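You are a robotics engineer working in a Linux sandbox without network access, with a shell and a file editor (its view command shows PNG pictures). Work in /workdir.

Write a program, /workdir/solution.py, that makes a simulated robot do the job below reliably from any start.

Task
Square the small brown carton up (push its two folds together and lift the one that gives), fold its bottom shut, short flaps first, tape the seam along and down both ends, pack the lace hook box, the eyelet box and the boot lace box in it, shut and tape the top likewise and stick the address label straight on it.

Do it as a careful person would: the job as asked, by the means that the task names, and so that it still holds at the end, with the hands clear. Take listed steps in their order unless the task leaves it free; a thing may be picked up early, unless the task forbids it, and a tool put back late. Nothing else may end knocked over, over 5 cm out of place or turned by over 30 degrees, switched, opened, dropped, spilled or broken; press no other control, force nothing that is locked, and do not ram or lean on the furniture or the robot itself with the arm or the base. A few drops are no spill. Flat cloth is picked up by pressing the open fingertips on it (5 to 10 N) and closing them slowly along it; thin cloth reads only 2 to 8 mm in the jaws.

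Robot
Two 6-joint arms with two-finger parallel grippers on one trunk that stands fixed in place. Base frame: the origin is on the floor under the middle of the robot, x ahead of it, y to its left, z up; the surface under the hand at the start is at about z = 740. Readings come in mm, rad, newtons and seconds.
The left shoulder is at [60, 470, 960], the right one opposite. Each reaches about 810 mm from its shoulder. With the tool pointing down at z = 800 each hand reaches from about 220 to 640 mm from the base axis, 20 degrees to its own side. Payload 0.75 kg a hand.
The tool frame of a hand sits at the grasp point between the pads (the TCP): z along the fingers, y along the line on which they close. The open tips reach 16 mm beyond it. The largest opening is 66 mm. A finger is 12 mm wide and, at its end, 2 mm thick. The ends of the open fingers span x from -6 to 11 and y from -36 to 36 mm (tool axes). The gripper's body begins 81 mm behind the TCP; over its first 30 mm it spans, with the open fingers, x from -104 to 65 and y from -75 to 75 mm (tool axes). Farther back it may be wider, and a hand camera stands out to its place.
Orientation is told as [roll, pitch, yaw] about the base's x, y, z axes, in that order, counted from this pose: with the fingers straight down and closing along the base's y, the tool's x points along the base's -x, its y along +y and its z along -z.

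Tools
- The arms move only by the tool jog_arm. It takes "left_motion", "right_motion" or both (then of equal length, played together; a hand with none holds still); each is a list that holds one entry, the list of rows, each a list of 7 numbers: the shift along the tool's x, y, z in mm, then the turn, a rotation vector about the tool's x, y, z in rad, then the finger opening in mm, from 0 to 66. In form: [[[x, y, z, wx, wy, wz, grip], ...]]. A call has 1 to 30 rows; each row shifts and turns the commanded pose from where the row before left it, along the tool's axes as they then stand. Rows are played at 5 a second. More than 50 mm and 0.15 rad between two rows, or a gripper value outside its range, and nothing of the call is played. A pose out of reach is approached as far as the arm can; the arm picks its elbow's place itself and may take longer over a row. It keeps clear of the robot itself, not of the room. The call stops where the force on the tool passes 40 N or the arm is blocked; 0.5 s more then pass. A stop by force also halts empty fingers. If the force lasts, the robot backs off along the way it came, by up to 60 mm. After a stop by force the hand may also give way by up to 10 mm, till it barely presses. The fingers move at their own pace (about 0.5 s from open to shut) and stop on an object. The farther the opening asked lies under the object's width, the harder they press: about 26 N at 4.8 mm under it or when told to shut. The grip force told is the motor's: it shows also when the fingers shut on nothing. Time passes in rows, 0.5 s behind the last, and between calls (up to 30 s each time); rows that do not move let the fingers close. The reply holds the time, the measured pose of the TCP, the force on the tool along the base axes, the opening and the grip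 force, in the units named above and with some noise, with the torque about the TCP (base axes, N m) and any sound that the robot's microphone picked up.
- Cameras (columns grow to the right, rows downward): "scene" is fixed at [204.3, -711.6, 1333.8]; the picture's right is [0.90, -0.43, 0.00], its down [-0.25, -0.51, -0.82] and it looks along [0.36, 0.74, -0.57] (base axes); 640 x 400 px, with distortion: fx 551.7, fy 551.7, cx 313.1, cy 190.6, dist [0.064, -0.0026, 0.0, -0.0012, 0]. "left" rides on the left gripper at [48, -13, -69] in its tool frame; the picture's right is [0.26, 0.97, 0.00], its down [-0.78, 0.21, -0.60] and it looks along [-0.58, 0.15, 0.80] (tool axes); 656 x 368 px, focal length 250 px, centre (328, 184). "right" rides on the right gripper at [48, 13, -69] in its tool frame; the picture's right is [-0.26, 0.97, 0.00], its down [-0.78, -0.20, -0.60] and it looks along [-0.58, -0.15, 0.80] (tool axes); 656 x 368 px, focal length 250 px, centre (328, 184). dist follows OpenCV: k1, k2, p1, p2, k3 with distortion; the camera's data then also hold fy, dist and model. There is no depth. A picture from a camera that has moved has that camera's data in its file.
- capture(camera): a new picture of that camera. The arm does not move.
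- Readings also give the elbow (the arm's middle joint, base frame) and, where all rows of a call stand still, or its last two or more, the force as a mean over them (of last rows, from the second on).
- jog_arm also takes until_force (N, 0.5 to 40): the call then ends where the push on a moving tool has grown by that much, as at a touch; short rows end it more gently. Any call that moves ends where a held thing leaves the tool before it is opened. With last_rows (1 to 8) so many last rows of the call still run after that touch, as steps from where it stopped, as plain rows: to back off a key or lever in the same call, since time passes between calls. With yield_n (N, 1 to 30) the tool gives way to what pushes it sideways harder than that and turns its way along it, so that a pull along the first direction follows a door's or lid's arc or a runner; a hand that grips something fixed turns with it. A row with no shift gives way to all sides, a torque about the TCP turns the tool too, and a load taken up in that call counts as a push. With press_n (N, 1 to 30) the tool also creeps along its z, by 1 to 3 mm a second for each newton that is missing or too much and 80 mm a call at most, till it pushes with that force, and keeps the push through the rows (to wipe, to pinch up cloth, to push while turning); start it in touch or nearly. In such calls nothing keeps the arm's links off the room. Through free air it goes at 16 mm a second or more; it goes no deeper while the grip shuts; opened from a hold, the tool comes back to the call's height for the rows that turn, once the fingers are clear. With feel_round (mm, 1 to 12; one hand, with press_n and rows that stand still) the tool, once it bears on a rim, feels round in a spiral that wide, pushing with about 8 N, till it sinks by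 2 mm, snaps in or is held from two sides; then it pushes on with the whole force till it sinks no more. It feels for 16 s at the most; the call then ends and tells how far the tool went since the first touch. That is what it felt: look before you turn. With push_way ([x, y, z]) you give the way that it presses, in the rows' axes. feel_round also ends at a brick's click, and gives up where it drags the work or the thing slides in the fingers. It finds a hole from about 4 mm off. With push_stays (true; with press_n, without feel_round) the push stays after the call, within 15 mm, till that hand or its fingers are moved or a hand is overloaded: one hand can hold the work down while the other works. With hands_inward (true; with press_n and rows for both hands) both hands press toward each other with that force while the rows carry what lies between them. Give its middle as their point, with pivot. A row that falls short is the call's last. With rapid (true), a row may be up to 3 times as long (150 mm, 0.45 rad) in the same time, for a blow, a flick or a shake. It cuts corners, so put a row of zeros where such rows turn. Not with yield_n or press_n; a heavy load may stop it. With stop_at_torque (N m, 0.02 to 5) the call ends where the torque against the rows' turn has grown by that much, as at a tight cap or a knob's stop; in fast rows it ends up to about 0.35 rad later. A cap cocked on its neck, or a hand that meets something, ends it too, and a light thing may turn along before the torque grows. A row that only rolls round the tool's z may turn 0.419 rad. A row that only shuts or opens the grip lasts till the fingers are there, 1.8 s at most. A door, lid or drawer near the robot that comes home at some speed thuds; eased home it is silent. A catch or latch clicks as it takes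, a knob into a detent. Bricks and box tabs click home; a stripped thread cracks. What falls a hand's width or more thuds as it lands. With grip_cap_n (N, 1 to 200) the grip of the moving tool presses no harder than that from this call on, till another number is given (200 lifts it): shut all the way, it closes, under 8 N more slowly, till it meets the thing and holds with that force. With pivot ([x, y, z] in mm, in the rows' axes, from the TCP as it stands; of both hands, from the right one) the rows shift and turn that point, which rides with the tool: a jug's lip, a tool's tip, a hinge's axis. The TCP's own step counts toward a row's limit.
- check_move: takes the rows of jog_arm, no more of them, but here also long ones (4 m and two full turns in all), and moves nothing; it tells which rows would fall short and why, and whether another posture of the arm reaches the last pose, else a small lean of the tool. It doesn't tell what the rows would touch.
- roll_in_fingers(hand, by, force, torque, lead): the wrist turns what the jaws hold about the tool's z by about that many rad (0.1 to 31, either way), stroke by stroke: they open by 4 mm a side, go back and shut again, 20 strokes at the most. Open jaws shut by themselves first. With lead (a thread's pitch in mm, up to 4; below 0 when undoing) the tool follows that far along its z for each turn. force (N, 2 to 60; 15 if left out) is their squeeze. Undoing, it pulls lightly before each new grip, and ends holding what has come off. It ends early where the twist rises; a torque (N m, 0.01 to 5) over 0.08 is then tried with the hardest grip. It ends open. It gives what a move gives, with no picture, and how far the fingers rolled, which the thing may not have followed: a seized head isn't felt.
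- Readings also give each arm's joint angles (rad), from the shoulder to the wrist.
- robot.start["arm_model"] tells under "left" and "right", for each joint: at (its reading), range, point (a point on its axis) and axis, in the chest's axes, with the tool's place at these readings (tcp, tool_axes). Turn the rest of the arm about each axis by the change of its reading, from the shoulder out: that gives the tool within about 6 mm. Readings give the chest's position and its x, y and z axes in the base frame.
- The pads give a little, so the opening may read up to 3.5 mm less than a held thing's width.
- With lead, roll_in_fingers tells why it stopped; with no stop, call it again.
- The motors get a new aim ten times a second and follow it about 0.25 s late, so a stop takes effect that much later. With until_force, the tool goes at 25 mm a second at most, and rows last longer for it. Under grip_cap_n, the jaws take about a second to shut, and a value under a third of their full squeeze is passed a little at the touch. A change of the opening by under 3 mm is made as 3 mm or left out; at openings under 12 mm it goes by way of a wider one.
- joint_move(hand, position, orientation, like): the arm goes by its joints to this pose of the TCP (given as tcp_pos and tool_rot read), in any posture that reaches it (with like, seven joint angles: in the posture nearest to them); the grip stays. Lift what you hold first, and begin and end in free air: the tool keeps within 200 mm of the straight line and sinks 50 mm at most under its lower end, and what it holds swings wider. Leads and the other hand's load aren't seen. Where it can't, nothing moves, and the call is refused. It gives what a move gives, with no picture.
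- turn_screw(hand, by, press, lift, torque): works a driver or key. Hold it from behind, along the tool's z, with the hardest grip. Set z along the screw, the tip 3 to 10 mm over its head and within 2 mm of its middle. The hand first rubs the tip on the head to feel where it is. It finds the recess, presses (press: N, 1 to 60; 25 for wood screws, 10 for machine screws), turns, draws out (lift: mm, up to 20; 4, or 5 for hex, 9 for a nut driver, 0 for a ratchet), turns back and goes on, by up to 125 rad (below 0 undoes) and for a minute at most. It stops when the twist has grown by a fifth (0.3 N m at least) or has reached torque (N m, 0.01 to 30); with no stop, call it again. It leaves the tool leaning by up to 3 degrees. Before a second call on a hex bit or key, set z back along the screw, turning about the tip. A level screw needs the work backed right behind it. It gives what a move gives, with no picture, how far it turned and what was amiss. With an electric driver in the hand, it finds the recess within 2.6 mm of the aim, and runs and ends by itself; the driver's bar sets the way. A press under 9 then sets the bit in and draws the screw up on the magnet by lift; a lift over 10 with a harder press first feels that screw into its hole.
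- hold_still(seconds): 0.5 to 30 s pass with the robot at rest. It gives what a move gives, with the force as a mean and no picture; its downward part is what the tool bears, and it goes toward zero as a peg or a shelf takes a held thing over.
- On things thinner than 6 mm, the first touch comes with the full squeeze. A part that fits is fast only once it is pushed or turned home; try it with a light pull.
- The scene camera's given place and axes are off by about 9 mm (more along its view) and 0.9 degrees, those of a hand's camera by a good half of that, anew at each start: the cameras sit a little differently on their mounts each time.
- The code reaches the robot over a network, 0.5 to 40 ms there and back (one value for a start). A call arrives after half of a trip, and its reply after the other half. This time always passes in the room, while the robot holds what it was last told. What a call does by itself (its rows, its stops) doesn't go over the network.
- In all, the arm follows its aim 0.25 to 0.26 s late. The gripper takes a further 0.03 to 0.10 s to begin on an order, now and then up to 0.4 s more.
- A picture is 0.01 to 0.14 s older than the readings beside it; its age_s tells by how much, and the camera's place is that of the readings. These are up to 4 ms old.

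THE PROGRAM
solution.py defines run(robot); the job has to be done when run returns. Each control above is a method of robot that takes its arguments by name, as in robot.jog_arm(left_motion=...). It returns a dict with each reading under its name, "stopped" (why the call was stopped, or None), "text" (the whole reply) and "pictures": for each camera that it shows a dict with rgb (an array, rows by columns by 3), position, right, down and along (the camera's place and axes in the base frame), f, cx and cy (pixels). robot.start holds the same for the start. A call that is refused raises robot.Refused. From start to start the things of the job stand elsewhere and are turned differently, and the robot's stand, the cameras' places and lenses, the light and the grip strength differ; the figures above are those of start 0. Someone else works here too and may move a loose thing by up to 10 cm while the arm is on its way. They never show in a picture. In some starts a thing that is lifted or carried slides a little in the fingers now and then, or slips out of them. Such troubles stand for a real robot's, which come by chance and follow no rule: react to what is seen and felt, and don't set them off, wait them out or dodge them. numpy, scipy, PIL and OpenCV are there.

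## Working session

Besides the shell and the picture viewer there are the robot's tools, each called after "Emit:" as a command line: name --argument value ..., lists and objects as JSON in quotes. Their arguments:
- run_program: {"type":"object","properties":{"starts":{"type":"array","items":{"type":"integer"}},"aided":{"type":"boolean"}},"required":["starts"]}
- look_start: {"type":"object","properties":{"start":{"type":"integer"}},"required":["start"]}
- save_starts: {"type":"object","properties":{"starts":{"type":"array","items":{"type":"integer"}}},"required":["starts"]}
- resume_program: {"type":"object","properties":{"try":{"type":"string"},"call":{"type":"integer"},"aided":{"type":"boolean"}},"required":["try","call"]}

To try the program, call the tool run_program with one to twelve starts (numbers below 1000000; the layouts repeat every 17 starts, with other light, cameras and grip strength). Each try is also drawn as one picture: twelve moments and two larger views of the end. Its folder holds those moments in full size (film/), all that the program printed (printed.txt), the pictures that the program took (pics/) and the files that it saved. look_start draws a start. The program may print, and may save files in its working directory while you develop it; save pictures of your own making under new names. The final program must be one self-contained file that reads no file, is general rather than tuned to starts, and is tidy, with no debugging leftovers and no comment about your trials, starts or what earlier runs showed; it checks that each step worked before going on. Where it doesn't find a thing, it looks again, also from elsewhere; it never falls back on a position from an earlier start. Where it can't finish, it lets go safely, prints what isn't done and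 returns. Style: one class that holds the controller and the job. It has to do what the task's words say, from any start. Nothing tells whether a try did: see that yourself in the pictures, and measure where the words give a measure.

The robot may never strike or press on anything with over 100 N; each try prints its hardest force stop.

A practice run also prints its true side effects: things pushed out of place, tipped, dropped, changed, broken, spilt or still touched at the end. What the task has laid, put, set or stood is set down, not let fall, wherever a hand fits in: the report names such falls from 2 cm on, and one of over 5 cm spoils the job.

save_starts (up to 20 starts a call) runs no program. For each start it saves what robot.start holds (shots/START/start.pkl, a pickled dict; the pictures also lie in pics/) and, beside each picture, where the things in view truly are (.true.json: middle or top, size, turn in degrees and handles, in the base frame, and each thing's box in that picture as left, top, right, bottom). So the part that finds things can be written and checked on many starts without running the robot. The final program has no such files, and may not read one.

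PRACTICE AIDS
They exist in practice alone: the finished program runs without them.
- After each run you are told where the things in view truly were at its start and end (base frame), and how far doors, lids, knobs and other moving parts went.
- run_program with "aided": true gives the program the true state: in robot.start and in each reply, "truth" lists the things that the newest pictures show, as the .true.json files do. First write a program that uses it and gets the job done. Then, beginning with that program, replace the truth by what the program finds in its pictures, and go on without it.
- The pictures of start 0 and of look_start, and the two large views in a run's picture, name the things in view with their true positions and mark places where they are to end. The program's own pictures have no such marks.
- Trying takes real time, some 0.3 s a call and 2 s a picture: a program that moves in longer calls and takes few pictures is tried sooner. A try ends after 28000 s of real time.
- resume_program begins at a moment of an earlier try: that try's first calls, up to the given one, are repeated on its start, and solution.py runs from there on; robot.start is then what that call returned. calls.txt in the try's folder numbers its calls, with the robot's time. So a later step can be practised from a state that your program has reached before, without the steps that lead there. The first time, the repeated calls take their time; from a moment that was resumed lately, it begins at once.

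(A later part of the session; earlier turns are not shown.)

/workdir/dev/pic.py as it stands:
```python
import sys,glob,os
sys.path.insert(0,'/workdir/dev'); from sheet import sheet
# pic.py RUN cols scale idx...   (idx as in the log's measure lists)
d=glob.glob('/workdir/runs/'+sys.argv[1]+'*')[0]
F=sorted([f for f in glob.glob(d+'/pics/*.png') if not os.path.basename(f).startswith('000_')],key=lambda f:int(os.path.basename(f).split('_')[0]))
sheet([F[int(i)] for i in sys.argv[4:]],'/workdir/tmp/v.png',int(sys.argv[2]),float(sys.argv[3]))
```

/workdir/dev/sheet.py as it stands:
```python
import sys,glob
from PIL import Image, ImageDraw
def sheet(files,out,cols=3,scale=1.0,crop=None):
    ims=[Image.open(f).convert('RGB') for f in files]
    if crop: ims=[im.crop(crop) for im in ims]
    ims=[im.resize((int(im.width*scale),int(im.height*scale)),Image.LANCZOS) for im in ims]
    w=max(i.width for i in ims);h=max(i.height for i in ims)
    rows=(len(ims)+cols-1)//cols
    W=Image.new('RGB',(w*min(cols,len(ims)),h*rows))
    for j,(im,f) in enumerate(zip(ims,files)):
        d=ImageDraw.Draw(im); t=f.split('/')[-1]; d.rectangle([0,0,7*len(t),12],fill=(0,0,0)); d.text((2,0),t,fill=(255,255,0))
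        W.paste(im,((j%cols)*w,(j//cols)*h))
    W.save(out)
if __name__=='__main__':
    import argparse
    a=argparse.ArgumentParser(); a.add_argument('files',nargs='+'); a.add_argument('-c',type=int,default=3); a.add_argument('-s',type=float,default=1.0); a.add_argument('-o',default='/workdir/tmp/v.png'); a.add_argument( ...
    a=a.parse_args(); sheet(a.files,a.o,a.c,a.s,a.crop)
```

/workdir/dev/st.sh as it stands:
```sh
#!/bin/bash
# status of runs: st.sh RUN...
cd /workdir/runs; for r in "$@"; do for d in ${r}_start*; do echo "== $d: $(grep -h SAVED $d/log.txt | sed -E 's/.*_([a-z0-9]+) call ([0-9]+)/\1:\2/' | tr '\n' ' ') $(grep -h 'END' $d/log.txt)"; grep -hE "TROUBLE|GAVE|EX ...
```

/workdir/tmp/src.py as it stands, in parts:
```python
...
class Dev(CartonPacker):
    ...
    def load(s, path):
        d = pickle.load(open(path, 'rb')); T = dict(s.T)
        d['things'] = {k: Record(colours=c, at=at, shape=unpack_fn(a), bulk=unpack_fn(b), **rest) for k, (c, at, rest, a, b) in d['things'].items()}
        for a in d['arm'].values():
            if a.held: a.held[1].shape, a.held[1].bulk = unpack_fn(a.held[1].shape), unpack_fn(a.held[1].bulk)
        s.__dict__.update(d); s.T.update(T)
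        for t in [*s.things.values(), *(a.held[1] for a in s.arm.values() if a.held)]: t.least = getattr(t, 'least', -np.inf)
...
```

```bash
cd /workdir; dev/st.sh 089 2>/dev/null | cut -c1-250; for d in runs/089_start*; do echo $d; grep "GUN\|lifted\|upright" $d/res.txt | sed 's/ True//; s/turned/t/; s/  */ /g' | cut -c1-150; done
```

```text
== 089_start11: survey:99 room:100 square:168 stand:191  [284 586s] END real 933
[209 436s]   !! jog_arm ['stopped in row 8 (right hand): the held thing left the tool'] [ 1.5 -1.3  2.4] [ 0.8 -2.1  4.3]
[209 436s] TROUBLE exp the move was stopped (stopped in row 8 (right hand): the held thing left the tool) @<lambda>>exp>move
[231 478s] TROUBLE exp there is no room for the right hand @<lambda>>exp>reach_for>prepare
[250 516s] TROUBLE exp there is no room for the right hand @<lambda>>exp>reach_for>prepare
[269 554s] TROUBLE exp there is no room for the right hand @<lambda>>exp>reach_for>prepare
[284 586s] GAVE UP exp
== 089_start12: survey:97 room:98 square:241 stand:268 exp:396  [396 684s] END real 1105
== 089_start16: survey:109 room:122 square:207 stand:231 exp:359  [359 603s] END real 1043
== 089_start19: survey:102 room:103 square:152 stand:178 exp:319  [319 522s] END real 864
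== 089_start20: survey:107 room:108 square:206 stand:234 exp:367  [367 610s] END real 1035
== 089_start23: survey:245 room:246 square:296 stand:319 exp:465  [465 804s] END real 1221
[129 246s] TROUBLE survey the lace hook box was not found @survey>find
== 089_start26: survey:112 room:113 square:171 stand:201 exp:404  [404 654s] END real 1116
[254 475s]   !! jog_arm ['stopped in row 7 (right hand): the held thing left the tool'] [2.9 0.6 3. ] [-0.4 -0.1  1.1]
[254 475s] TROUBLE exp the move was stopped (stopped in row 7 (right hand): the held thing left the tool) @<lambda>>exp>move
== 089_start27: survey:106 room:107 square:147 stand:172 exp:454  [454 711s] END real 1177
[299 525s]   !! jog_arm ['stopped in row 1 (right hand): the force on the tool passed its limit at 40 N '] [-0.4  0.  -0.4] [ -3.    0.2 -13. ]
[299 525s] TROUBLE exp the move was stopped (stopped in row 1 (right hand): the force on the tool passed its limit at 40 N ) @<lambda>>exp>return_gun>set_down>settle
== 089_start32: survey:93 room:94 square:175 stand:204 exp:325  [325 570s] END real 911
== 089_start4: survey:98 room:99 square:144 stand:171 exp:298  [298 522s] END real 908
== 089_start7: survey:94 room:95 square:144 stand:171 exp:295  [295 499s] END real 808
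== 089_start8: survey:97 room:98 square:197 stand:224 exp:349  [349 585s] END real 901
runs/089_start11
GUN [ 433. -440.3 1.1 769. ] TRUE [436.0, -439.0, 769.0] 0.0 tilt 0
runs/089_start12
GUN [ 506. -527.4 1.1 769. ] TRUE [498.0, -529.0, 769.0] 0.0 tilt 0
0 0 lifted 64 t [ 0.6 4.4 -0.4] grip [ 0.8 1.1 -1.1] roller [ -1.4 -2.5 -15.4] tilt 10 w 21.7
0 0 upright 66 t [0.5 4.2 0.9] grip [-2.2 4.5 10.8] roller [ 1.6 -0.9 -27. ] tilt 94 w 21.7
4 0 lifted 71 t [ 0.9 4.8 -0.9] grip [ 4.4 0.2 -0.2] roller [ -5.4 -3.3 -17.6] tilt 10 w 21.7
-4 0 lifted 77 t [-6.7 17.9 0.4] grip [-7.2 0.3 -0. ] roller [ -1.8 -2.2 -64. ] tilt 24 w 21.8
0 -4 lifted 82 t [-5.4 20.5 0.3] grip [-2.7 0.8 -2.1] roller [ -8.5 -2.8 -70.5] tilt 26 w 21.8
0 -4 upright 84 t [-1.6 43.3 1.1] grip [-13.5 5. 5.6] roller [ -49. -3.3 -159.4] tilt 129 w 21.7
runs/089_start16
GUN [ 460.5 -576.1 -9.4 769. ] TRUE [452.0, -581.0, 769.0] -11.0 tilt 0
0 0 lifted 58 t [ 2. 2.7 -1.3] grip [7.4 4.5 1.2] roller [ -8.5 -9. -12.2] tilt 8 w 21.6
0 0 upright 60 t [ 1.2 2.7 -0.3] grip [ 3.7 4.4 -1.5] roller [-3.9 -5.4 -9.3] tilt 93 w 21.6
4 0 lifted 65 t [ 1.9 2.5 -1.1] grip [5.9 4.5 1.2] roller [ -6.8 -8.3 -11.6] tilt 8 w 21.6
-4 0 lifted 70 t [-1.7 1.1 -0.6] grip [ 1.4 5. -0.3] roller [-1.8 -7.3 -2.6] tilt 7 w 21.6
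0 -4 lifted 75 t [ 0.1 -3.2 -1. ] grip [ 6.8 5.2 -1.6] roller [-8. -8.8 13.1] tilt 2 w 21.6
0 -4 upright 77 t [ 1.9 -2.9 -0.4] grip [ 4.8 4.7 -3.7] roller [-5.7 -6.6 13. ] tilt 88 w 21.6
runs/089_start19
GUN [ 495.3 -592.1 -21.4 769. ] TRUE [502.0, -583.0, 769.0] -22.0 tilt 0
0 0 lifted 50 t [-0.3 -5.5 1.5] grip [ -4.4 -13.4 -0.4] roller [ 3.5 19.1 21.2] tilt 0 w 21.6
0 0 upright 52 t [-1.5 -5. 0.2] grip [-0.1 -8.5 2.4] roller [-0.7 9.5 16.6] tilt 85 w 21.6
4 0 lifted 57 t [ 0.5 -5.3 4.1] grip [ -2.5 -12.6 1.7] roller [ 2.4 28. 18. ] tilt 1 w 21.8
-4 0 lifted 62 t [-0.9 -1.3 0.9] grip [ -6. -12.5 -0.1] roller [ 6.1 16.1 5.2] tilt 4 w 21.6
0 -4 lifted 67 t [-0.2 -4.5 0.9] grip [ -7.5 -12.7 -3.7] roller [ 6.6 16.3 21.1] tilt 1 w 21.6
0 -4 upright 69 t [-1.6 -1.7 -0.2] grip [-2.8 -8.5 -0.5] roller [2.5 8. 7.7] tilt 85 w 21.6
runs/089_start20
GUN [ 449. -603.6 14.5 769. ] TRUE [447.0, -604.0, 769.0] 14.0 tilt 0
0 0 lifted 62 t [-0.1 -4.4 -0.1] grip [ 4.5 -0.9 -1.1] roller [-5.5 0.5 16.9] tilt 1 w 21.8
0 0 upright 64 t [-2.3 -3.6 -0.2] grip [ 4.6 -0.9 3.9] roller [-5. 0.6 10.3] tilt 86 w 21.8
4 0 lifted 69 t [-0.9 -3.4 -0.6] grip [ 2.8 -0.7 -2.4] roller [-3.8 -1.2 15.2] tilt 2 w 21.8
-4 0 lifted 74 t [-1.5 0.8 0.1] grip [-9.4 -1. -2.1] roller [ 9.5 1.6 -0.1] tilt 6 w 21.8
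0 -4 lifted 79 t [-1.4 -1.6 0.1] grip [-6. -1.2 -5.4] roller [ 5.8 1.9 12.4] tilt 4 w 21.8
0 -4 upright 81 t [-0.2 -1. -0.1] grip [-5.1 -0.6 -0. ] roller [5. 0.3 4. ] tilt 89 w 21.8
runs/089_start23
GUN [ 481.7 -526.2 -25.9 769. ] TRUE [474.0, -525.0, 769.0] -26.0 tilt 0
0 0 lifted 98 t [-1.2 1. 0.2] grip [ 3.1 0.2 -0.6] roller [-2.9 0.4 -2.4] tilt 7 w 21.6
0 0 upright 100 t [-1. 1.4 -0.5] grip [0. 2.6 2.4] roller [-0.4 -4.7 -6.8] tilt 91 w 21.6
4 0 lifted 105 t [ 0.5 -3.6 0.6] grip [ 7.5 -0.5 0.3] roller [-7.8 2.5 12.3] tilt 2 w 21.6
-4 0 lifted 110 t [2. 2. 0.3] grip [1.1 0.2 0.5] roller [-1. 0.9 -9.1] tilt 8 w 21.6
0 -4 lifted 115 t [ 0.4 -5.5 0.4] grip [ 6.3 -0.5 -3.8] roller [-7.6 1.8 23.2] tilt 0 w 21.6
0 -4 upright 117 t [-1.8 -3.6 -0.2] grip [ 2.1 1.9 -1. ] roller [-2.9 -2.1 15.2] tilt 86 w 21.6
runs/089_start26
GUN [ 504.9 -551.2 -19. 769. ] TRUE [502.0, -553.0, 769.0] -19.0 tilt 0
0 0 lifted 67 t [ 0. -5.8 -0.7] grip [0.6 0. 0.3] roller [-2.3 -2.5 21.2] tilt 0 w 21.8
0 0 upright 69 t [ 1. -5.5 -0.3] grip [ 0.8 -2.4 -5. ] roller [-2.7 1.1 24.6] tilt 85 w 21.8
4 0 lifted 74 t [ 0.2 -0.3 -0.2] grip [-4.6 0.2 -2.7] roller [ 4.5 -1. 3.9] tilt 5 w 21.8
-4 0 lifted 80 t [-1.6 1.3 -0.4] grip [-2.7 0.5 0.1] roller [ 2.5 -2. -4. ] tilt 7 w 21.8
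0 -4 lifted 85 t [ 0.2 -3.5 0.3] grip [-2.5 0.6 -4. ] roller [ 1.9 0.6 17. ] tilt 2 w 21.8
0 -4 upright 87 t [-0.3 -3.4 0.1] grip [-2.3 -2.1 -9.8] roller [ 1.2 2.5 22.5] tilt 87 w 21.8
runs/089_start27
GUN [ 578.9 -506.8 -13.4 769. ] TRUE [561.0, -511.0, 769.0] -16.0 tilt 0
0 0 lifted 74 t [ 1.1 0.3 -0.5] grip [ 7.5 5.7 -0. ] roller [-7.8 -7.7 -1.7] tilt 6 w 21.6
0 0 upright 76 t [ 1.9 -0.4 -0.6] grip [ 0.5 6.6 -2.4] roller [-1. -9. 2.5] tilt 90 w 21.6
4 0 lifted 81 t [ 1. -5.5 -1.1] grip [11.9 5.9 0.6] roller [-13.8 -9.8 17.8] tilt 1 w 21.6
-4 0 lifted 86 t [-0.1 -5. -1.1] grip [11. 5.5 -1. ] roller [-12.8 -9.2 18.4] tilt 1 w 21.6
0 -4 lifted 91 t [-0.2 -4.4 -0.6] grip [ 8.2 5.6 -6.2] roller [-9.9 -7.6 21.8] tilt 1 w 21.6
0 -4 upright 93 t [ 0.6 -4.6 -0.4] grip [-0.5 7. -8.3] roller [-1.4 -8.7 25. ] tilt 86 w 21.6
runs/089_start32
GUN [ 486.9 -542.9 -16.1 769. ] TRUE [470.0, -547.0, 769.0] -18.0 tilt 0
0 0 lifted 53 t [ 0.6 -4.7 -0.6] grip [15.6 6. 1.4] roller [-16.7 -8.1 14.2] tilt 1 w 21.8
0 0 upright 55 t [ 0.4 -4.6 -0.2] grip [8.9 9.4 5. ] roller [ -9.5 -10.1 11.1] tilt 86 w 21.6
4 0 lifted 60 t [-0.6 -3. 0.1] grip [14.8 5.9 3.4] roller [-15. -5.4 7.5] tilt 2 w 21.8
-4 0 lifted 65 t [1. 1.6 0.1] grip [ 9.6 5.6 -0.9] roller [-9.5 -5.2 -5.3] tilt 7 w 21.8
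0 -4 lifted 70 t [ 1.2 -6.7 0.2] grip [14.8 5. -2.8] roller [-16.7 -4.7 25.2] tilt 2 w 21.8
0 -4 upright 72 t [-1.2 -6.9 0.3] grip [ 9.1 10.1 1.5] roller [-10.6 -9. 23.9] tilt 83 w 21.8
runs/089_start4
GUN [ 409.1 -540.8 23. 769. ] TRUE [402.0, -541.0, 769.0] 23.0 tilt 0
0 0 lifted 49 t [1.2 0.2 0.7] grip [ 2.2 -5. -1.1] roller [-1.9 7.7 -0.2] tilt 6 w 21.6
0 0 upright 51 t [-1.1 0.4 -0.2] grip [0.7 3.6 5.2] roller [-0.8 -4.4 -6. ] tilt 90 w 21.6
4 0 lifted 56 t [ 1. -4. 3.5] grip [ 9.2 -4.5 -1.1] roller [-8.6 16.8 15. ] tilt 2 w 22.4
-4 0 lifted 62 t [-0.3 2.8 0.3] grip [-4.6 -5.1 1.6] roller [ 4.6 6.3 -12.2] tilt 8 w 21.6
0 -4 lifted 67 t [-1.5 -2.3 0.9] grip [ 0.6 -4.6 -5.3] roller [-0.7 8.1 14.5] tilt 3 w 21.6
0 -4 upright 69 t [-1.5 -1.5 -0.8] grip [-5.2 3.3 3. ] roller [ 4.5 -6.4 3.8] tilt 86 w 21.6
runs/089_start7
GUN [ 472.7 -415.5 24.8 769. ] TRUE [463.0, -424.0, 769.0] 23.0 tilt 0
0 0 lifted 48 t [-1.7 0.1 -1. ] grip [ 9.5 2.2 -1.6] roller [-10.2 -5.7 2.2] tilt 6 w 21.8
0 0 upright 50 t [ 0.2 0.2 -0.1] grip [ 2.7 7.3 -2.7] roller [-2.7 -7.7 1.8] tilt 90 w 21.8
4 0 lifted 55 t [-0.2 -5.5 0.1] grip [13.1 2.8 -1.8] roller [-14.4 -2.2 21. ] tilt 0 w 21.8
-4 0 lifted 60 t [ 2.1 1. -1.2] grip [ 6.3 2.5 -0.3] roller [-7.1 -6.7 -4.6] tilt 7 w 21.8
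0 -4 lifted 65 t [ 0.2 -4.8 -0.8] grip [10.8 2.8 -3.8] roller [-12.6 -5.8 20.5] tilt 1 w 21.8
0 -4 upright 67 t [ 0.6 -4.5 -0.3] grip [ 4.8 7.4 -5. ] roller [-6.3 -8.5 20.8] tilt 86 w 21.8
runs/089_start8
GUN [ 476.1 -510. 6.9 769. ] TRUE [476.0, -513.0, 769.0] 5.0 tilt 0
0 0 lifted 55 t [-0.6 -1.2 -0.3] grip [ 1.5 -0.1 3.5] roller [-1.7 -0.8 1.3] tilt 4 w 21.8
0 0 upright 57 t [-0.6 -1.1 -0.2] grip [ 4.3 -3.1 5.4] roller [-4.4 2.5 -1.3] tilt 89 w 21.8
4 0 lifted 62 t [ 0.6 -5.5 1.8] grip [ 2.5 0.4 -0.2] roller [-2.8 6. 19.9] tilt 1 w 21.9
-4 0 lifted 67 t [-1.7 1.1 -0.5] grip [-0.4 0.1 -0.5] roller [ 0.2 -1.8 -2.8] tilt 7 w 21.8
0 -4 lifted 72 t [ 0.3 -0.9 -0.4] grip [-3. -0.4 -5.9] roller [ 2.6 -1. 9.2] tilt 5 w 21.8
0 -4 upright 74 t [ 0.1 -1.2 -0.3] grip [-0.2 -3.4 -3.4] roller [-0.1 2.4 7.8] tilt 89 w 21.8
```

```bash
cd /workdir && grep -A14 "===== room" runs/089_start16/log.txt | cut -c1-200; grep "measure board\|goods board" runs/089_start16/log.txt | cut -c1-200; python3 - <<'EOF'
import pickle
S=pickle.load(open('/workdir/runs/089_start16/shots.pkl','rb'))
last=None
for s in S:
    t=s['T'].get('goods board'); b=s['T'].get('boot lace box')
    cur=(t and (t['centre'],t['yaw']), b and (b['centre'],b['yaw']))
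    if cur!=last: print(s['n'],s['stage'],cur); last=cur
EOF
```

```text
[109 239s] ===== room
[109 239s]   WHY ['carton#13/s11@5/6', 'carton#13/s11@5/6']
[109 239s]   choose right 68 room 3 [ 36.  30.  87.  25.  56. -80.] 0.0s
[111 246s]    .push_board:1013  R tip[418.1 -117.5 758.3] m[-1.7 0.1 0.3] F[3 2 4] TRUE [ 407. -247.  742.] -100.0 tilt 0 W 2.0 {}
[112 247s]    .settle:470  R tip[417.8 -118.4 755.4] m[-1.9 -0.8 -2.6] F[-12 -7  3] 
[113 247s]    .settle:470  R tip[419.7 -118.5 755.6] m[-0 -0.9 -2.4] F[-3 -2 -4] 
[114 248s]    .settle:470  R tip[424.1 -116.6 760.3] m[4.4 1 2.3] F[12 8 -6] 
[115 249s]    .push_board:1015  R tip[421.3 -117.9 748 ] m[1.6 -0.3 2 ] F[-3 -3 5] 
[116 253s]    .push_board:1016  R tip[411.2 -71 748.8] m[2.7 -0.1 2.8] F[-11 -11  3] 
[117 253s]    .settle:470  R tip[409.3 -69.6 748.5] m[0.8 1.3 2.5] F[-8 -8 3] 
[118 254s]    .settle:470  R tip[409.3 -68.9 748.6] m[0.8 2 2.6] F[3 2 5] 
[119 255s]    .settle:470  R tip[409.1 -69.2 748.4] m[0.6 1.7 2.4] F[0 4 8] 
[120 256s]    .push_board:1018  R tip[411.2 -83.7 748.6] m[-1  2.8 2.6] F[11 11 -5] 
[121 257s]    .push_board:1019  R tip[412.7 -88.2 852.1] m[0.5 -1.7 -3.9] F[-3 -2 -6] 
[122 258s] SAVED /workdir/tmp/ck/258.4_4164_-978_room call 122
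[108 237s]   measure board [29, 30, 28] from [389.   16.1  13.7 740. ] to [387.1  17.5  13.6 740. ] sup 0.69 sh 0.45 TRUE [385.0, 16.0, 744.0] -77.0 tilt 0
1 survey (([385.0, 16.0, 744.0], -77.0), ([404.0, -68.0, 764.0], -77.0))
124 square (([385.0, 14.0, 744.0], -77.0), ([400.0, -49.0, 764.0], -77.0))
157 square (([385.0, 14.0, 744.0], -77.0), ([401.0, -49.0, 764.0], -76.0))
204 square (([384.0, 16.0, 744.0], -78.0), ([402.0, -47.0, 764.0], -76.0))
225 stand (([384.0, 16.0, 744.0], -78.0), ([402.0, -46.0, 764.0], -76.0))
254 exp (([384.0, 16.0, 744.0], -78.0), ([402.0, -46.0, 764.0], -77.0))
```

```bash
cd /workdir && cat runs/089_start11/res.txt | cut -c1-160; grep -B9 -A12 "TROUBLE exp the move" runs/089_start11/log.txt | cut -c1-170; echo; grep -B7 -A9 "TROUBLE exp the move" runs/089_start26/log.txt | cut -c1-170; grep -i "slip\|slid" runs/089_start*/printed.txt runs/089_start*/calls.txt | head -5
```

```text
GUN [ 433.  -440.3    1.1  769. ] TRUE [436.0, -439.0, 769.0] 0.0 tilt 0
[200 427s]    .exp:2003  R tip[365.4 -447.6 763.1] m[-1.1 0.9 -0.7] F[-1 -2 9] 
[201 428s]    .settle:470  R tip[365.7 -448.6 762.7] m[-0.8 -0 -1.1] F[-6 0 -6] 
[202 429s]    .exp:2003  R tip[383.9 -449.8 752.1] m[-0.6 -1.1 -1.7] F[-4 0 7] 
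[203 430s]    .settle:470  R tip[384.1 -447.5 752.1] m[-0.4 1.2 -1.7] F[-6 -3 -10] 
[204 430s]    .settle:470  R tip[386.6 -448.7 756 ] m[2.1 0 2.2] F[ 2  2 -12] 
[205 431s]    .settle:470  R tip[385.6 -449.6 756.7] m[1.1 -0.9 2.9] F[7 -1 4] 
[207 433s]    .fingers:485  R tip[384.8 -449.5 756.3] m[0.3 -0.8 2.5] F[7 2 4] w21.8 g33.2 
[209 436s]   !! jog_arm ['stopped in row 8 (right hand): the held thing left the tool; the commanded pose is now the measured one'] [ 1.5 -1.3  2.4] [ 0.8 -2.1  4.3]
[209 436s]    .exp:2006  R tip[586.5 -484  842.2] m[0 0 0] F[1 -2 4] ROLLER[-324.3 -211.4 -145.5] turned[-1 -3.5 0.6] axle[0 57.3] 
[209 436s] TROUBLE exp the move was stopped (stopped in row 8 (right hand): the held thing left the tool; the commanded pose is now the measured one) @<lambda>>exp>move
[227 471s]   measure carton [53, 54, 55] from [ 353.5 -174.3   91.8   87.7   -3.3    0.1   -1.3   -3.5] to [ 353.2 -174.6   92.    88.2   -3.    -0.3   -0.8   -1.7] sup 0
[227 471s] ===== exp
[231 478s]   measure tape gun [56, 57] from [ 443.4 -431.6   -0.4  769. ] to [ 433.7 -440.6    0.8  769. ] sup 0.76 sh 0.96 TRUE [436.0, -439.0, 769.0] 0.0 tilt 0
[231 478s]   WHY ['near@0/9']
[231 478s]   choose right (35,) room -16 [  4.   4. 171.   4. -50.  -0.] 0.0s
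[231 478s] TROUBLE exp there is no room for the right hand @<lambda>>exp>reach_for>prepare
[246 510s]   measure carton [58, 59, 60] from [ 353.2 -174.6   92.    88.2   -3.    -0.3   -0.8   -1.7] to [ 353.4 -174.3   91.9   87.9   -3.3    0.1   -1.1   -2.3] sup 0
[246 510s] ===== exp
[250 516s]   measure tape gun [61, 62] from [ 433.7 -440.6    0.8  769. ] to [ 433.2 -440.4    1.1  769. ] sup 0.74 sh 0.96 TRUE [436.0, -439.0, 769.0] 0.0 tilt 0
[250 516s]   WHY ['near@0/9']
[250 516s]   choose right (35,) room -16 [  4.   4. 171.   3. -50.  -0.] 0.0s
[250 516s] TROUBLE exp there is no room for the right hand @<lambda>>exp>reach_for>prepare

[247 467s]    .settle:470  R tip[427 -540.4 761.2] m[-0.5 -0.3 -2.6] F[ 4 -0 -12] 
[248 468s]    .settle:470  R tip[427.3 -538.4 764 ] m[-0.1 1.6 0.2] F[ 6  2 -11] 
[249 469s]    .exp:2003  R tip[447.3 -547.2 756.1] m[-1 -0  2.3] F[-9 1 10] 
[250 470s]    .settle:470  R tip[448.2 -547.6 755 ] m[-0.1 -0.4 1.2] F[-6 -1 12] 
[252 472s]    .fingers:485  R tip[448.8 -547.6 754.9] m[0.5 -0.4 1.1] F[-7 -1 8] w21.8 g33.4 
[254 475s]   !! jog_arm ['stopped in row 7 (right hand): the held thing left the tool; the commanded pose is now the measured one'] [2.9 0.6 3. ] [-0.4 -0.1  1.1]
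[254 475s]    .exp:2006  R tip[628.1 -641.7 832.6] m[0 0 0] F[-0 -0 1] ROLLER[-469.5 -248.3 -145.5] turned[-0.6 -4.2 -0.2] axle[-0 57.3] 
[254 475s] TROUBLE exp the move was stopped (stopped in row 7 (right hand): the held thing left the tool; the commanded pose is now the measured one) @<lambda>>exp>move
[272 510s]   measure carton [59, 60, 61] from [ 351.7 -187.    92.3   89.1    0.3   -0.7   -0.2    3.5] to [ 351.4 -187.5   92.5   89.4    2.9   -1.3    0.4    3.7] sup 0
[272 510s] ===== exp
[276 517s]   measure tape gun [62, 63] from [ 505.8 -548.4  -18.9  769. ] to [ 504.9 -551.2  -19.   769. ] sup 0.71 sh 0.96 TRUE [502.0, -553.0, 769.0] -19.0 tilt 0
[276 517s]   choose right (35,) room 11 [ -4.  10. 155.  20. -41.  -6.] 0.0s
[280 522s]   measure tape gun [64] from [ 504.9 -551.2  -19.   769. ] to [ 504.3 -552.   -18.2  769. ] sup 0.50 sh 0.92 TRUE [502.0, -553.0, 769.0] -19.0 tilt 0
[281 523s]    .exp:2003  R tip[426.3 -544  764.9] m[0.4 0.7 1.1] F[-4 2 7] 
[282 524s]    .exp:2003  R tip[442.6 -550.5 753 ] m[-0.4 -0.2 -0.8] F[-6 3 9] 
[284 526s]    .fingers:485  R tip[443.1 -550.9 752.6] m[0.1 -0.6 -1.2] F[-7 1 8] w21.8 g33.3 
[286 528s]    .exp:2006  R tip[621.3 -645.5 835.7] m[-1.1 -1.6 -2.9] F[ 6 -1 -18] w21.8 g32.6 ROLLER[-470.6 -249.3 -57.5] turned[0 -5.8 -0.7] axle[0 57.3] 
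```

```bash
cd /workdir && grep -A22 "===== stand" runs/089_start12/log.txt | cut -c1-210 | grep -v settle; grep "measure carton" runs/089_start12/log.txt | tail -1 | cut -c1-260; ls runs/089_start12/film | tail -3; python3 dev/sheet.py runs/089_start12/film/$(ls runs/089_start12/film | sed -n 10p) runs/089_start4/film/$(ls runs/089_start4/film | sed -n 10p) -c 2 -s 1.2
```

```text
[241 501s] ===== stand
[241 501s]   choose right (0, 12, 0.3, array([ 350., -185.,   92.,   90.,    0.,    0.,    0.,    0.])) room 25 [ 81.  16. 139. -93.  75.  64.] 0.0s
[243 506s]   measure carton [55] from [ 449.6 -209.2  -90.2   87.7] to [ 445.  -210.5  -90.9   85.7] sup 0.80 sh 0.98 TRUE [ 448. -205.  742.] -90.0 tilt 0 W 89.4 {}
[244 507s]    .stand_up:1214  R tip[310.9 -210  885.9] m[-1 -1.7 -0.7] F[-1 -8 7] 
[245 509s]    .carry_by_flap:1200  R tip[373.9 -209.5 888.2] m[-0 -0.1 -1.5] F[-6 -8 5] 
[246 511s]    .fingers:485  R tip[375 -207.9 888.5] m[1.1 1.4 -1.1] F[-4 -5 5] w2.6 g33.0 TRUE [ 446. -205.  743.] -90.0 tilt 1 W 89.6 {'backB': -7}
[247 517s]    .carry_by_flap:1206  R tip[419.8 -184.3 979.3] m[-1.9 -1.8 -2.7] F[-5 -4 0] w2.3 g33.0 TRUE [ 343.7 -179.5  898. ] -88.0 tilt 88 W 88.4 {}
[248 518s]    .set_down:474  R tip[420.9 -181.9 958.9] m[-0.8 0.6 -1.1] F[3 1 5] w2.3 g32.6 TRUE [ 344.7 -177.5  876. ] -88.0 tilt 88 W 88.4 {}
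[252 521s]    .set_down:477  R tip[422 -181.4 954.6] m[0.3 1.1 2.6] F[6 4 3] w2.3 g32.5 TRUE [ 347.7 -175.5  871. ] -88.0 tilt 87 W 88.4 {}
[253 522s]    .set_down:477  R tip[421.2 -181.9 950.4] m[-0.5 0.6 2.4] F[2 1 5] w2.3 g32.5 TRUE [ 346.7 -176.5  867. ] -88.0 tilt 87 W 88.4 {}
[254 523s]    .set_down:477  R tip[421.6 -181.2 944.3] m[-0.1 1.3 0.3] F[3 1 7] w2.3 g33.0 TRUE [ 345.7 -175.7  865. ] -88.0 tilt 89 W 88.2 {}
[255 524s]    .set_down:477  R tip[421.5 -181.4 940.9] m[-0.2 1.1 0.9] F[4 4 9] w2.3 g33.4 TRUE [ 343.7 -176.2  864. ] -88.0 tilt 90 W 87.8 {}
[256 525s]    .set_down:477  R tip[422.3 -179.2 939.7] m[0.6 3.3 3.7] F[7 7 13] w2.3 g33.6 TRUE [ 344.7 -174.2  863. ] -88.0 tilt 90 W 87.8 {}
[257 525s]    .set_down:477  R tip[422.3 -177.2 938.5] m[0.6 5.3 6.5] F[7 8 15] w2.4 g33.1 TRUE [ 344.7 -173.3  863. ] -88.0 tilt 90 W 87.7 {}
[258 526s]    .set_down:479  R tip[420.9 -181.3 938.7] m[-0.8 1.2 3.7] F[-10 -8 -5] w2.3 g33.6 TRUE [ 343.7 -175.6  861. ] -88.0 tilt 90 W 85.0 {}
[259 528s]    .fingers:485  R tip[421.5 -181.2 938.9] m[-0.2 1.3 3.9] F[-8 -5 -3] TRUE [ 344.6 -176.7  861. ] -88.0 tilt 90 W 84.9 {}
[260 530s]    .stand_up:1218  R tip[421.9 -182.6 1015.1] m[0.2 -0.1 0.1] F[-2 -3 -8] 
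[267 544s]   measure carton [56, 57, 58] from [ 350.  -185.    92.    85.7    0.     0.     0.     0. ] to [ 349.3 -181.1   91.7   84.6    2.7   -1.    -1.5    2.3] sup 0.78 sh 0.97 TRUE [ 344.6 -176.7  861. ] 
[268 545s] SAVED /workdir/tmp/ck/545.0_3757_-4674_stand call 268
[268 545s] ===== exp
[267 544s]   measure carton [56, 57, 58] from [ 350.  -185.    92.    85.7    0.     0.     0.     0. ] to [ 349.3 -181.1   91.7   84.6    2.7   -1.    -1.5    2.3] sup 0.78 sh 0.97 TRUE [ 344.6 -176.7  861. ] -88.0 tilt 90 W 84.9 {}
09_565s.png
10_625s.png
11_684s.png
```

View /workdir/tmp/v.png

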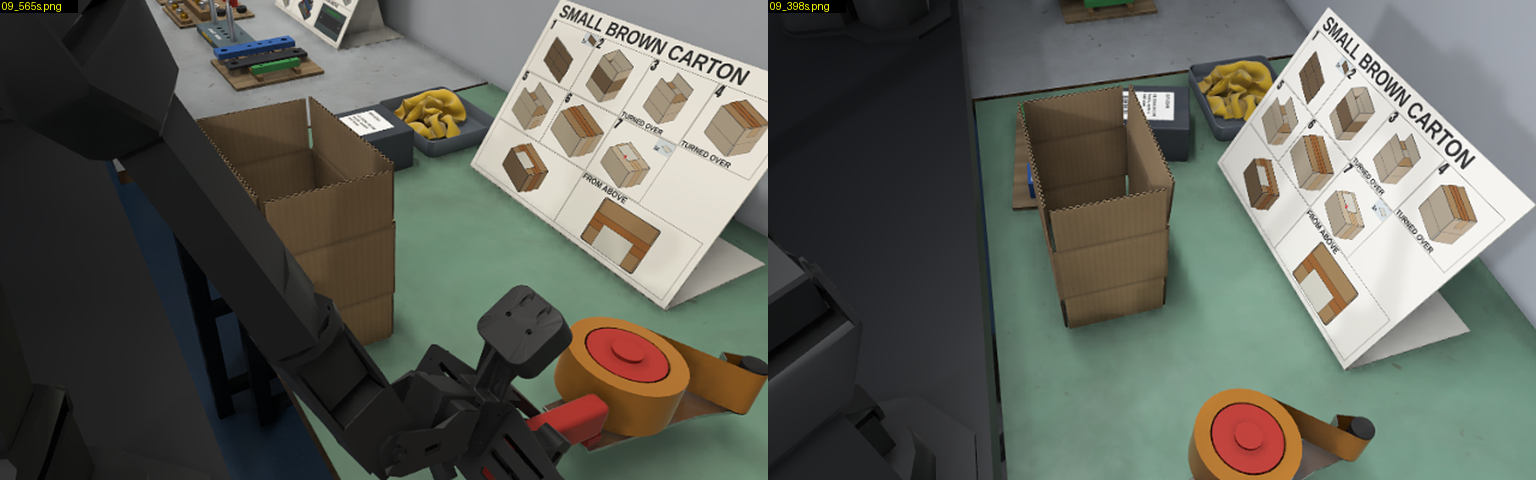

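```bash
cd /workdir && for s in 12 8 20 16 32 11 26; do echo "== $s"; sed -n '/===== square/,/===== stand/p' runs/089_start$s/log.txt | grep "break_open\|slide_flat:.*TRUE\|\.wait" | awk '{print}' | sed -E 's/ L tip\[[^]]*\]//; s/ R tip\[[^ ]* +[^ ]* +([^]]*)\]/ z\1/; s/TRUE \[[^]]*\] [-0-9.]+ //; s/\{.*//; s/\.break_open:[0-9]+//; s/ +/ /g' | cut -c1-110 | head -${N:-0}; sed -n '/===== square/,/===== stand/p' runs/089_start$s/log.txt | grep "measure carton" | awk -F'to ' '{print $2}' | sed -E 's/ +/ /g; s/\{.*//; s/sh [0-9.]+//' | awk '{printf "%s | ", $0} NR%2==0{print ""}' | cut -c1-200 | tail -30 | awk 'NR%2==0'; echo; done 2>&1 | head -70
```

```text
== 12
[ 449.3 -207.8 -88.5 2. ] sup 0.77  TRUE [ 445. -205. 742.] -90.0 tilt 0 W 2.0  | [ 447.6 -207.9 -89.3 2. ] sup 0.82  TRUE [ 445. -205. 742.] -90.0 tilt 0 W 2.0  | 
[ 448.7 -215.3 -90.4 2. ] sup 0.78  TRUE [ 448. -210. 742.] -91.0 tilt 0 W 2.0  | [ 452.3 -212.9 -90.2 2. ] sup 0.82  TRUE [ 448. -210. 742.] -91.0 tilt 0 W 2.0  | 
[ 443.3 -228.5 -87.6 2. ] sup 0.79  TRUE [ 440. -226. 742.] -88.0 tilt 0 W 2.3  | [ 446.1 -215.3 -89.2 2. ] sup 0.79  TRUE [ 446. -210. 742.] -90.0 tilt 0 W 2.0  | 
[ 449.6 -209.2 -90.2 87.7] sup 0.73  TRUE [ 448. -205. 742.] -90.0 tilt 0 W 89.4  | 

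== 8
[ 389. -115.5 -87.1 2. ] sup 0.97  TRUE [ 393. -114. 742.] -87.0 tilt 0 W 2.0  | [ 387.7 -113.9 -86.9 2. ] sup 0.93  TRUE [ 393. -114. 742.] -87.0 tilt 0 W 2.0  | 
[ 387.8 -122.8 -86.9 2. ] sup 0.90  TRUE [ 394. -123. 742.] -87.0 tilt 0 W 2.0  | [ 388.9 -123.6 -86.7 2. ] sup 0.96  TRUE [ 394. -123. 742.] -87.0 tilt 0 W 2.0  | 

== 20
[ 411.9 -241.1 -82.6 3.5] sup 0.99  TRUE [ 412. -241. 742.] -82.0 tilt 0 W 2.0  | [ 400.7 -228.1 -83.8 2. ] sup 1.00  TRUE [ 402. -225. 742.] -83.0 tilt 0 W 2.0  | 
[ 401.2 -228.3 -83.8 2. ] sup 0.99  TRUE [ 403. -225. 742.] -83.0 tilt 0 W 2.0  | [ 399.9 -227.5 -84.4 2. ] sup 1.00  TRUE [ 403. -225. 742.] -83.0 tilt 0 W 2.0  | 

== 16
[ 363.9 -237.6 -96. 2.7] sup 0.85  TRUE [ 362. -241. 742.] -95.0 tilt 0 W 2.0  | [ 366.6 -238.1 -94.7 2. ] sup 0.71  TRUE [ 362. -241. 742.] -95.0 tilt 0 W 2.0  | 
[ 356.8 -236.8 -90.8 2. ] sup 0.92  TRUE [ 354. -238. 742.] -92.0 tilt 0 W 2.0  | [ 357.1 -234.2 -90.6 2. ] sup 0.82  TRUE [ 354. -238. 742.] -92.0 tilt 0 W 2.0  | 

== 32
[ 425.4 -199.5 -78.6 2. ] sup 0.99  TRUE [ 414. -202. 742.] -79.0 tilt 0 W 2.0  | [ 424.7 -196.1 -80.4 2. ] sup 0.99  TRUE [ 414. -199. 742.] -80.0 tilt 0 W 2.0  | 
[ 424.9 -195.2 -81.9 2. ] sup 0.95  TRUE [ 416. -197. 742.] -82.0 tilt 0 W 2.0  | [ 423.8 -195.2 -81.9 2. ] sup 0.96  TRUE [ 416. -197. 742.] -82.0 tilt 0 W 2.0  | 

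== 11
[418.2 -88.7 -92.3 2. ] sup 0.95  TRUE [ 418. -100. 742.] -90.0 tilt 0 W 2.0  | [414.9 -89.3 -93.5 2.5] sup 0.97  TRUE [ 418. -100. 742.] -90.0 tilt 0 W 2.0  | 
[416.4 -91.1 -93.7 91.9] sup 0.80  TRUE [419. -89. 742.] -93.0 tilt 0 W 92.2  | 

== 26
[ 437.5 -209.4 -115.7 2. ] sup 0.93  TRUE [ 439. -208. 742.] -116.0 tilt 0 W 2.0  | [ 430.6 -207.3 -112.3 3.2] sup 0.93  TRUE [ 434. -208. 742.] -113.0 tilt 0 W 2.0  | 
[ 428.8 -202.3 -111.9 89. ] sup 0.93  TRUE [ 433. -205. 742.] -112.0 tilt 0 W 89.6  | 
```

```bash
cd /workdir && sed -n '/===== square/,/===== stand/p' runs/089_start12/log.txt | grep "break_open" | sed -E 's/ L tip\[[^]]*\]//; s/ R tip\[[^ ]* +[^ ]* +([^]]*)\]/ z\1/; s/TRUE \[[^]]*\] [-0-9.]+ //; s/\{.*//; s/\.break_open:[0-9]+//; s/ +/ /g; s/F\[[^]]*\]//g' | cut -c1-110; grep "lace hook" runs/089_start23/log.txt | cut -c1-190 | head -8
```

```text
[124 270s] z746.6 m[0.4 -1 -1.9]  
[125 272s] z760.8 m[3.3 -1.7 4.8]  tilt 0 W 2.0 
[129 275s] m[2.4 -2.1 1.2]  z757.3 m[0 5.5 1.2]  tilt 0 W 2.0 
[130 276s] m[-15 -15.5 2 ]  z759 m[-2.8 20.6 3 ]  tilt 0 W 2.0 
[131 278s] m[-4.1 -0.9 -3.2]  z775.1 m[-4.4 3.6 -1.8]  tilt 0 W 2.0 
[168 345s] z743.5 m[-4.9 0.4 -5 ]  
[169 346s] z752.6 m[-2.4 0.9 -1.4]  
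[173 350s] m[-0.2 -3.7 3.1]  z753.5 m[0.5 0.4 -0.5]  w40.6 g1.7 tilt 0 W 2.0 
[174 351s] m[0.3 -3.6 3.1]  z755.8 m[1.4 -0.9 1.9]  w42.4 g7.1 
[175 353s] m[1.1 -3.3 3.3]  z790.6 m[-1.8 -1.3 2.4]  w42.0 g6.6 tilt 0 W 16.7 
[176 355s] m[-9.6 -11.1 3 ]  z830.2 m[0.1 7.5 2.4]  tilt 0 W 2.3 
[177 357s] m[-3.7 -2.6 0.9]  z857.6 m[0.2 1.3 -0.2]  
[213 423s] z744.8 m[-2.4 -0.7 -3.7]  tilt 0 W 2.1 
[214 424s] z755.8 m[0.3 -0.1 2.6]  
[218 428s] m[2.3 -0.4 1 ]  z753.7 m[0.3 2.6 0.4]  
[219 429s] m[3 -1.6 0.8]  z754.6 m[1.3 1.3 1.4]  w42.1 g7.3 tilt 0 W 2.5 
[220 431s] m[3.2 -1.7 0.8]  z792.7 m[-1.5 1.4 3.2]  w41.6 g5.0 tilt 0 W 18.4 
[221 434s] m[3.1 -2.2 1.2]  z830.8 m[1.1 0.8 1.6]  w40.7 g2.0 tilt 0 W 36.4 
[101 208s]   measure lace hook box [27, 28, 26] from [375. 365.  10. 749.] to [382.3 366.4   6.  749. ] sup 0.20 sh 1.00 TRUE [379.0, 367.0, 766.0] -85.0 tilt 0
[105 214s]   measure lace hook box [31, 32] from [380. 355.  10. 749.] to [381.5 367.3   7.1 749. ] sup 0.20 sh 1.00 TRUE [379.0, 367.0, 766.0] -85.0 tilt 0
[113 223s]   measure lace hook box [33, 34, 35, 36] from [375. 345. -10. 749.] to [381.  368.1   6.2 749. ] sup 0.38 sh 0.98 TRUE [379.0, 367.0, 766.0] -85.0 tilt 0
[121 233s]   measure lace hook box [37, 38, 39, 40] from [380. 360.  10. 749.] to [380.9 366.    4.8 749. ] sup 0.32 sh 1.00 TRUE [379.0, 367.0, 766.0] -85.0 tilt 0
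[129 246s] TROUBLE survey the lace hook box was not found @survey>find
[240 470s]   measure lace hook box [75, 76, 74] from [375. 365.  10. 749.] to [379.1 367.3   5.2 749. ] sup 0.12 sh 1.00 TRUE [379.0, 367.0, 766.0] -85.0 tilt 0
[244 476s]   measure lace hook box [79, 80] from [380. 360.  10. 749.] to [379.7 367.6   4.3 749. ] sup 0.52 sh 1.00 TRUE [379.0, 367.0, 766.0] -85.0 tilt 0
```

```bash
cd /workdir && python3 dev/pic.py 089_start23 2 1.0 27 28 35 80; for s in 8 20 16 32; do echo "== $s"; sed -n '/===== square/,/===== stand/p' runs/089_start$s/log.txt | grep "break_open" | sed -E 's/ L tip\[[^]]*\]//; s/ R tip\[[^ ]* +[^ ]* +([^]]*)\]/ z\1/; s/TRUE \[[^]]*\] [-0-9.]+ //; s/\{.*//; s/\.break_open:[0-9]+//; s/ +/ /g; s/F\[[^]]*\]//g' | cut -c1-110; done
```

```text
== 8
[110 233s] z747.3 m[-0.1 -0.5 -1.1]  
[111 234s] z754.3 m[1.2 1.5 -2.5]  
[115 237s] m[1 -3.7 1.3]  z760.4 m[2.7 4.5 3.6]  tilt 0 W 2.0 
[116 239s] m[-7.8 -12.7 3.1]  z761.7 m[-0.5 16.7 4.9]  tilt 0 W 2.0 
[117 240s] m[-3.1 -1.9 0.4]  z777.8 m[2.3 3.7 0.8]  
[140 279s] z747.2 m[-0 -0.8 -1.2]  
[141 280s] z757.3 m[-0.6 -0 -0.5]  
[145 284s] m[1.9 -2.4 1.1]  z760 m[2.6 3.5 2.3]  
[146 285s] m[-6.2 -11.7 3 ]  z762.9 m[1.4 14.7 5.1]  tilt 0 W 2.0 
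[147 286s] m[-3.4 -1.7 -2.6]  z776.9 m[1.9 1.5 -0 ]  
[170 324s] z747.2 m[-2.3 -1.7 -1.3]  w39.4 g0.0 
[171 325s] z754.4 m[-0.7 -0.1 -1.3]  
[175 329s] m[2.5 -4.1 1.3]  z755.8 m[0.3 1.3 0.2]  w40.8 g1.9 tilt 0 W 2.0 
[176 331s] m[2.5 -3.9 1.4]  z757 m[2.8 -1.2 1.3]  w43.4 g8.5 tilt 0 W 2.2 
[177 333s] m[3.2 -3.9 1 ]  z794.8 m[3.7 -1 3 ]  w42.7 g7.0 tilt 0 W 18.0 
[178 335s] m[4 -3.9 1.2]  z835.2 m[4.6 -0.2 3.6]  w41.1 g2.7 tilt 0 W 37.0 
== 20
[144 284s] z747.8 m[-0.4 0.1 -0.7]  
[145 285s] z758.1 m[-1.6 0.7 0.9]  
[149 289s] m[0.2 -1.2 0.9]  z756.2 m[0.4 1.4 -1.1]  tilt 0 W 2.0 
[150 290s] m[0.1 -1.4 0.9]  z756.6 m[0.2 0.7 -0.6]  w42.5 g7.7 
[151 293s] m[0.4 -1.5 0.9]  z795.9 m[1.5 -2.4 3.4]  w42.5 g7.9 tilt 6 W 2.0 
[152 295s] m[1 -1.5 0.7]  z834.5 m[ 2.5 -13.7 2.4]  w42.2 g7.1 tilt 13 W 2.0 
[153 299s] m[1.4 -1.2 0.9]  z756.5 m[1 0.1 0.4]  w41.0 g3.2 tilt 0 W 2.0 
[154 300s] m[-2.7 -0.8 1.3]  z756.1 m[0.2 -0.5 -0.4]  tilt 0 W 2.0 
[179 339s] z747.5 m[-0 -1.4 -0.9]  
[180 341s] z760.7 m[3.4 -0.5 2.7]  
[184 344s] m[-0.2 -0.8 1 ]  z756.3 m[-1.5 1.4 -1.7]  tilt 0 W 2.0 
[185 346s] m[-0.2 -1.1 1 ]  z756.8 m[-0.6 1.2 -1.3]  w42.2 g7.4 tilt 0 W 2.0 
[186 348s] m[-0 -1.6 0.9]  z794 m[-0.5 0.6 1.8]  w42.0 g6.0 tilt 0 W 17.6 
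[187 350s] m[0.4 -2.4 1.2]  z832.6 m[-2 -0.9 0.7]  w40.8 g2.2 tilt 0 W 35.3 
== 16
[145 296s] z747.9 m[0.2 -1.7 -0.5]  
[146 297s] z758.5 m[0.3 -0.2 1.1]  
[150 301s] m[-6 -1.3 2.1]  z757.5 m[1.5 1.8 0.1]  
[151 302s] m[-19.2 -14.6 9.3]  z759.4 m[-0.8 11.3 2 ]  tilt 0 W 2.0 
[152 304s] m[-8.4 3.7 -16.1]  z775 m[-3.6 1.9 -1.9]  
[182 356s] z747.9 m[2.1 -1 -0.5]  
[183 357s] z761.1 m[3.8 -0.8 2.6]  
[187 361s] m[-0.2 -2.8 -1.4]  z759.5 m[0.8 -1.9 1.1]  w40.8 g2.3 tilt 0 W 2.0 
[188 362s] m[0.2 -2.7 -1 ]  z760.1 m[0.8 -0.2 1.6]  w42.4 g6.9 
[189 364s] m[0.5 -2.8 -0.8]  z794.7 m[-0.7 -1.1 2 ]  w42.6 g7.9 tilt 0 W 16.3 
[190 366s] m[1.5 -2.1 -1.4]  z835.2 m[1.8 -1.4 2.9]  w41.1 g3.9 tilt 0 W 34.9 
== 32
[145 306s] z746.9 m[-1.4 0.1 -1.5]  
[146 307s] z759.4 m[-1.1 0.4 3 ]  
[150 310s] m[0 -1 0.9]  z755.4 m[1.3 3.9 -1.1]  tilt 0 W 2.0 
[151 312s] m[1.5 -0.7 0.9]  z756.3 m[1.4 1.3 -0.1]  w42.2 g7.3 tilt 0 W 2.1 
[152 314s] m[2.4 -1.5 0.8]  z793.3 m[1.5 0.3 1.7]  w41.9 g5.6 tilt 0 W 17.5 
[153 316s] m[3.2 -1.4 0.9]  z833.4 m[1.3 1 2.1]  w40.8 g2.0 tilt 0 W 36.1 
```

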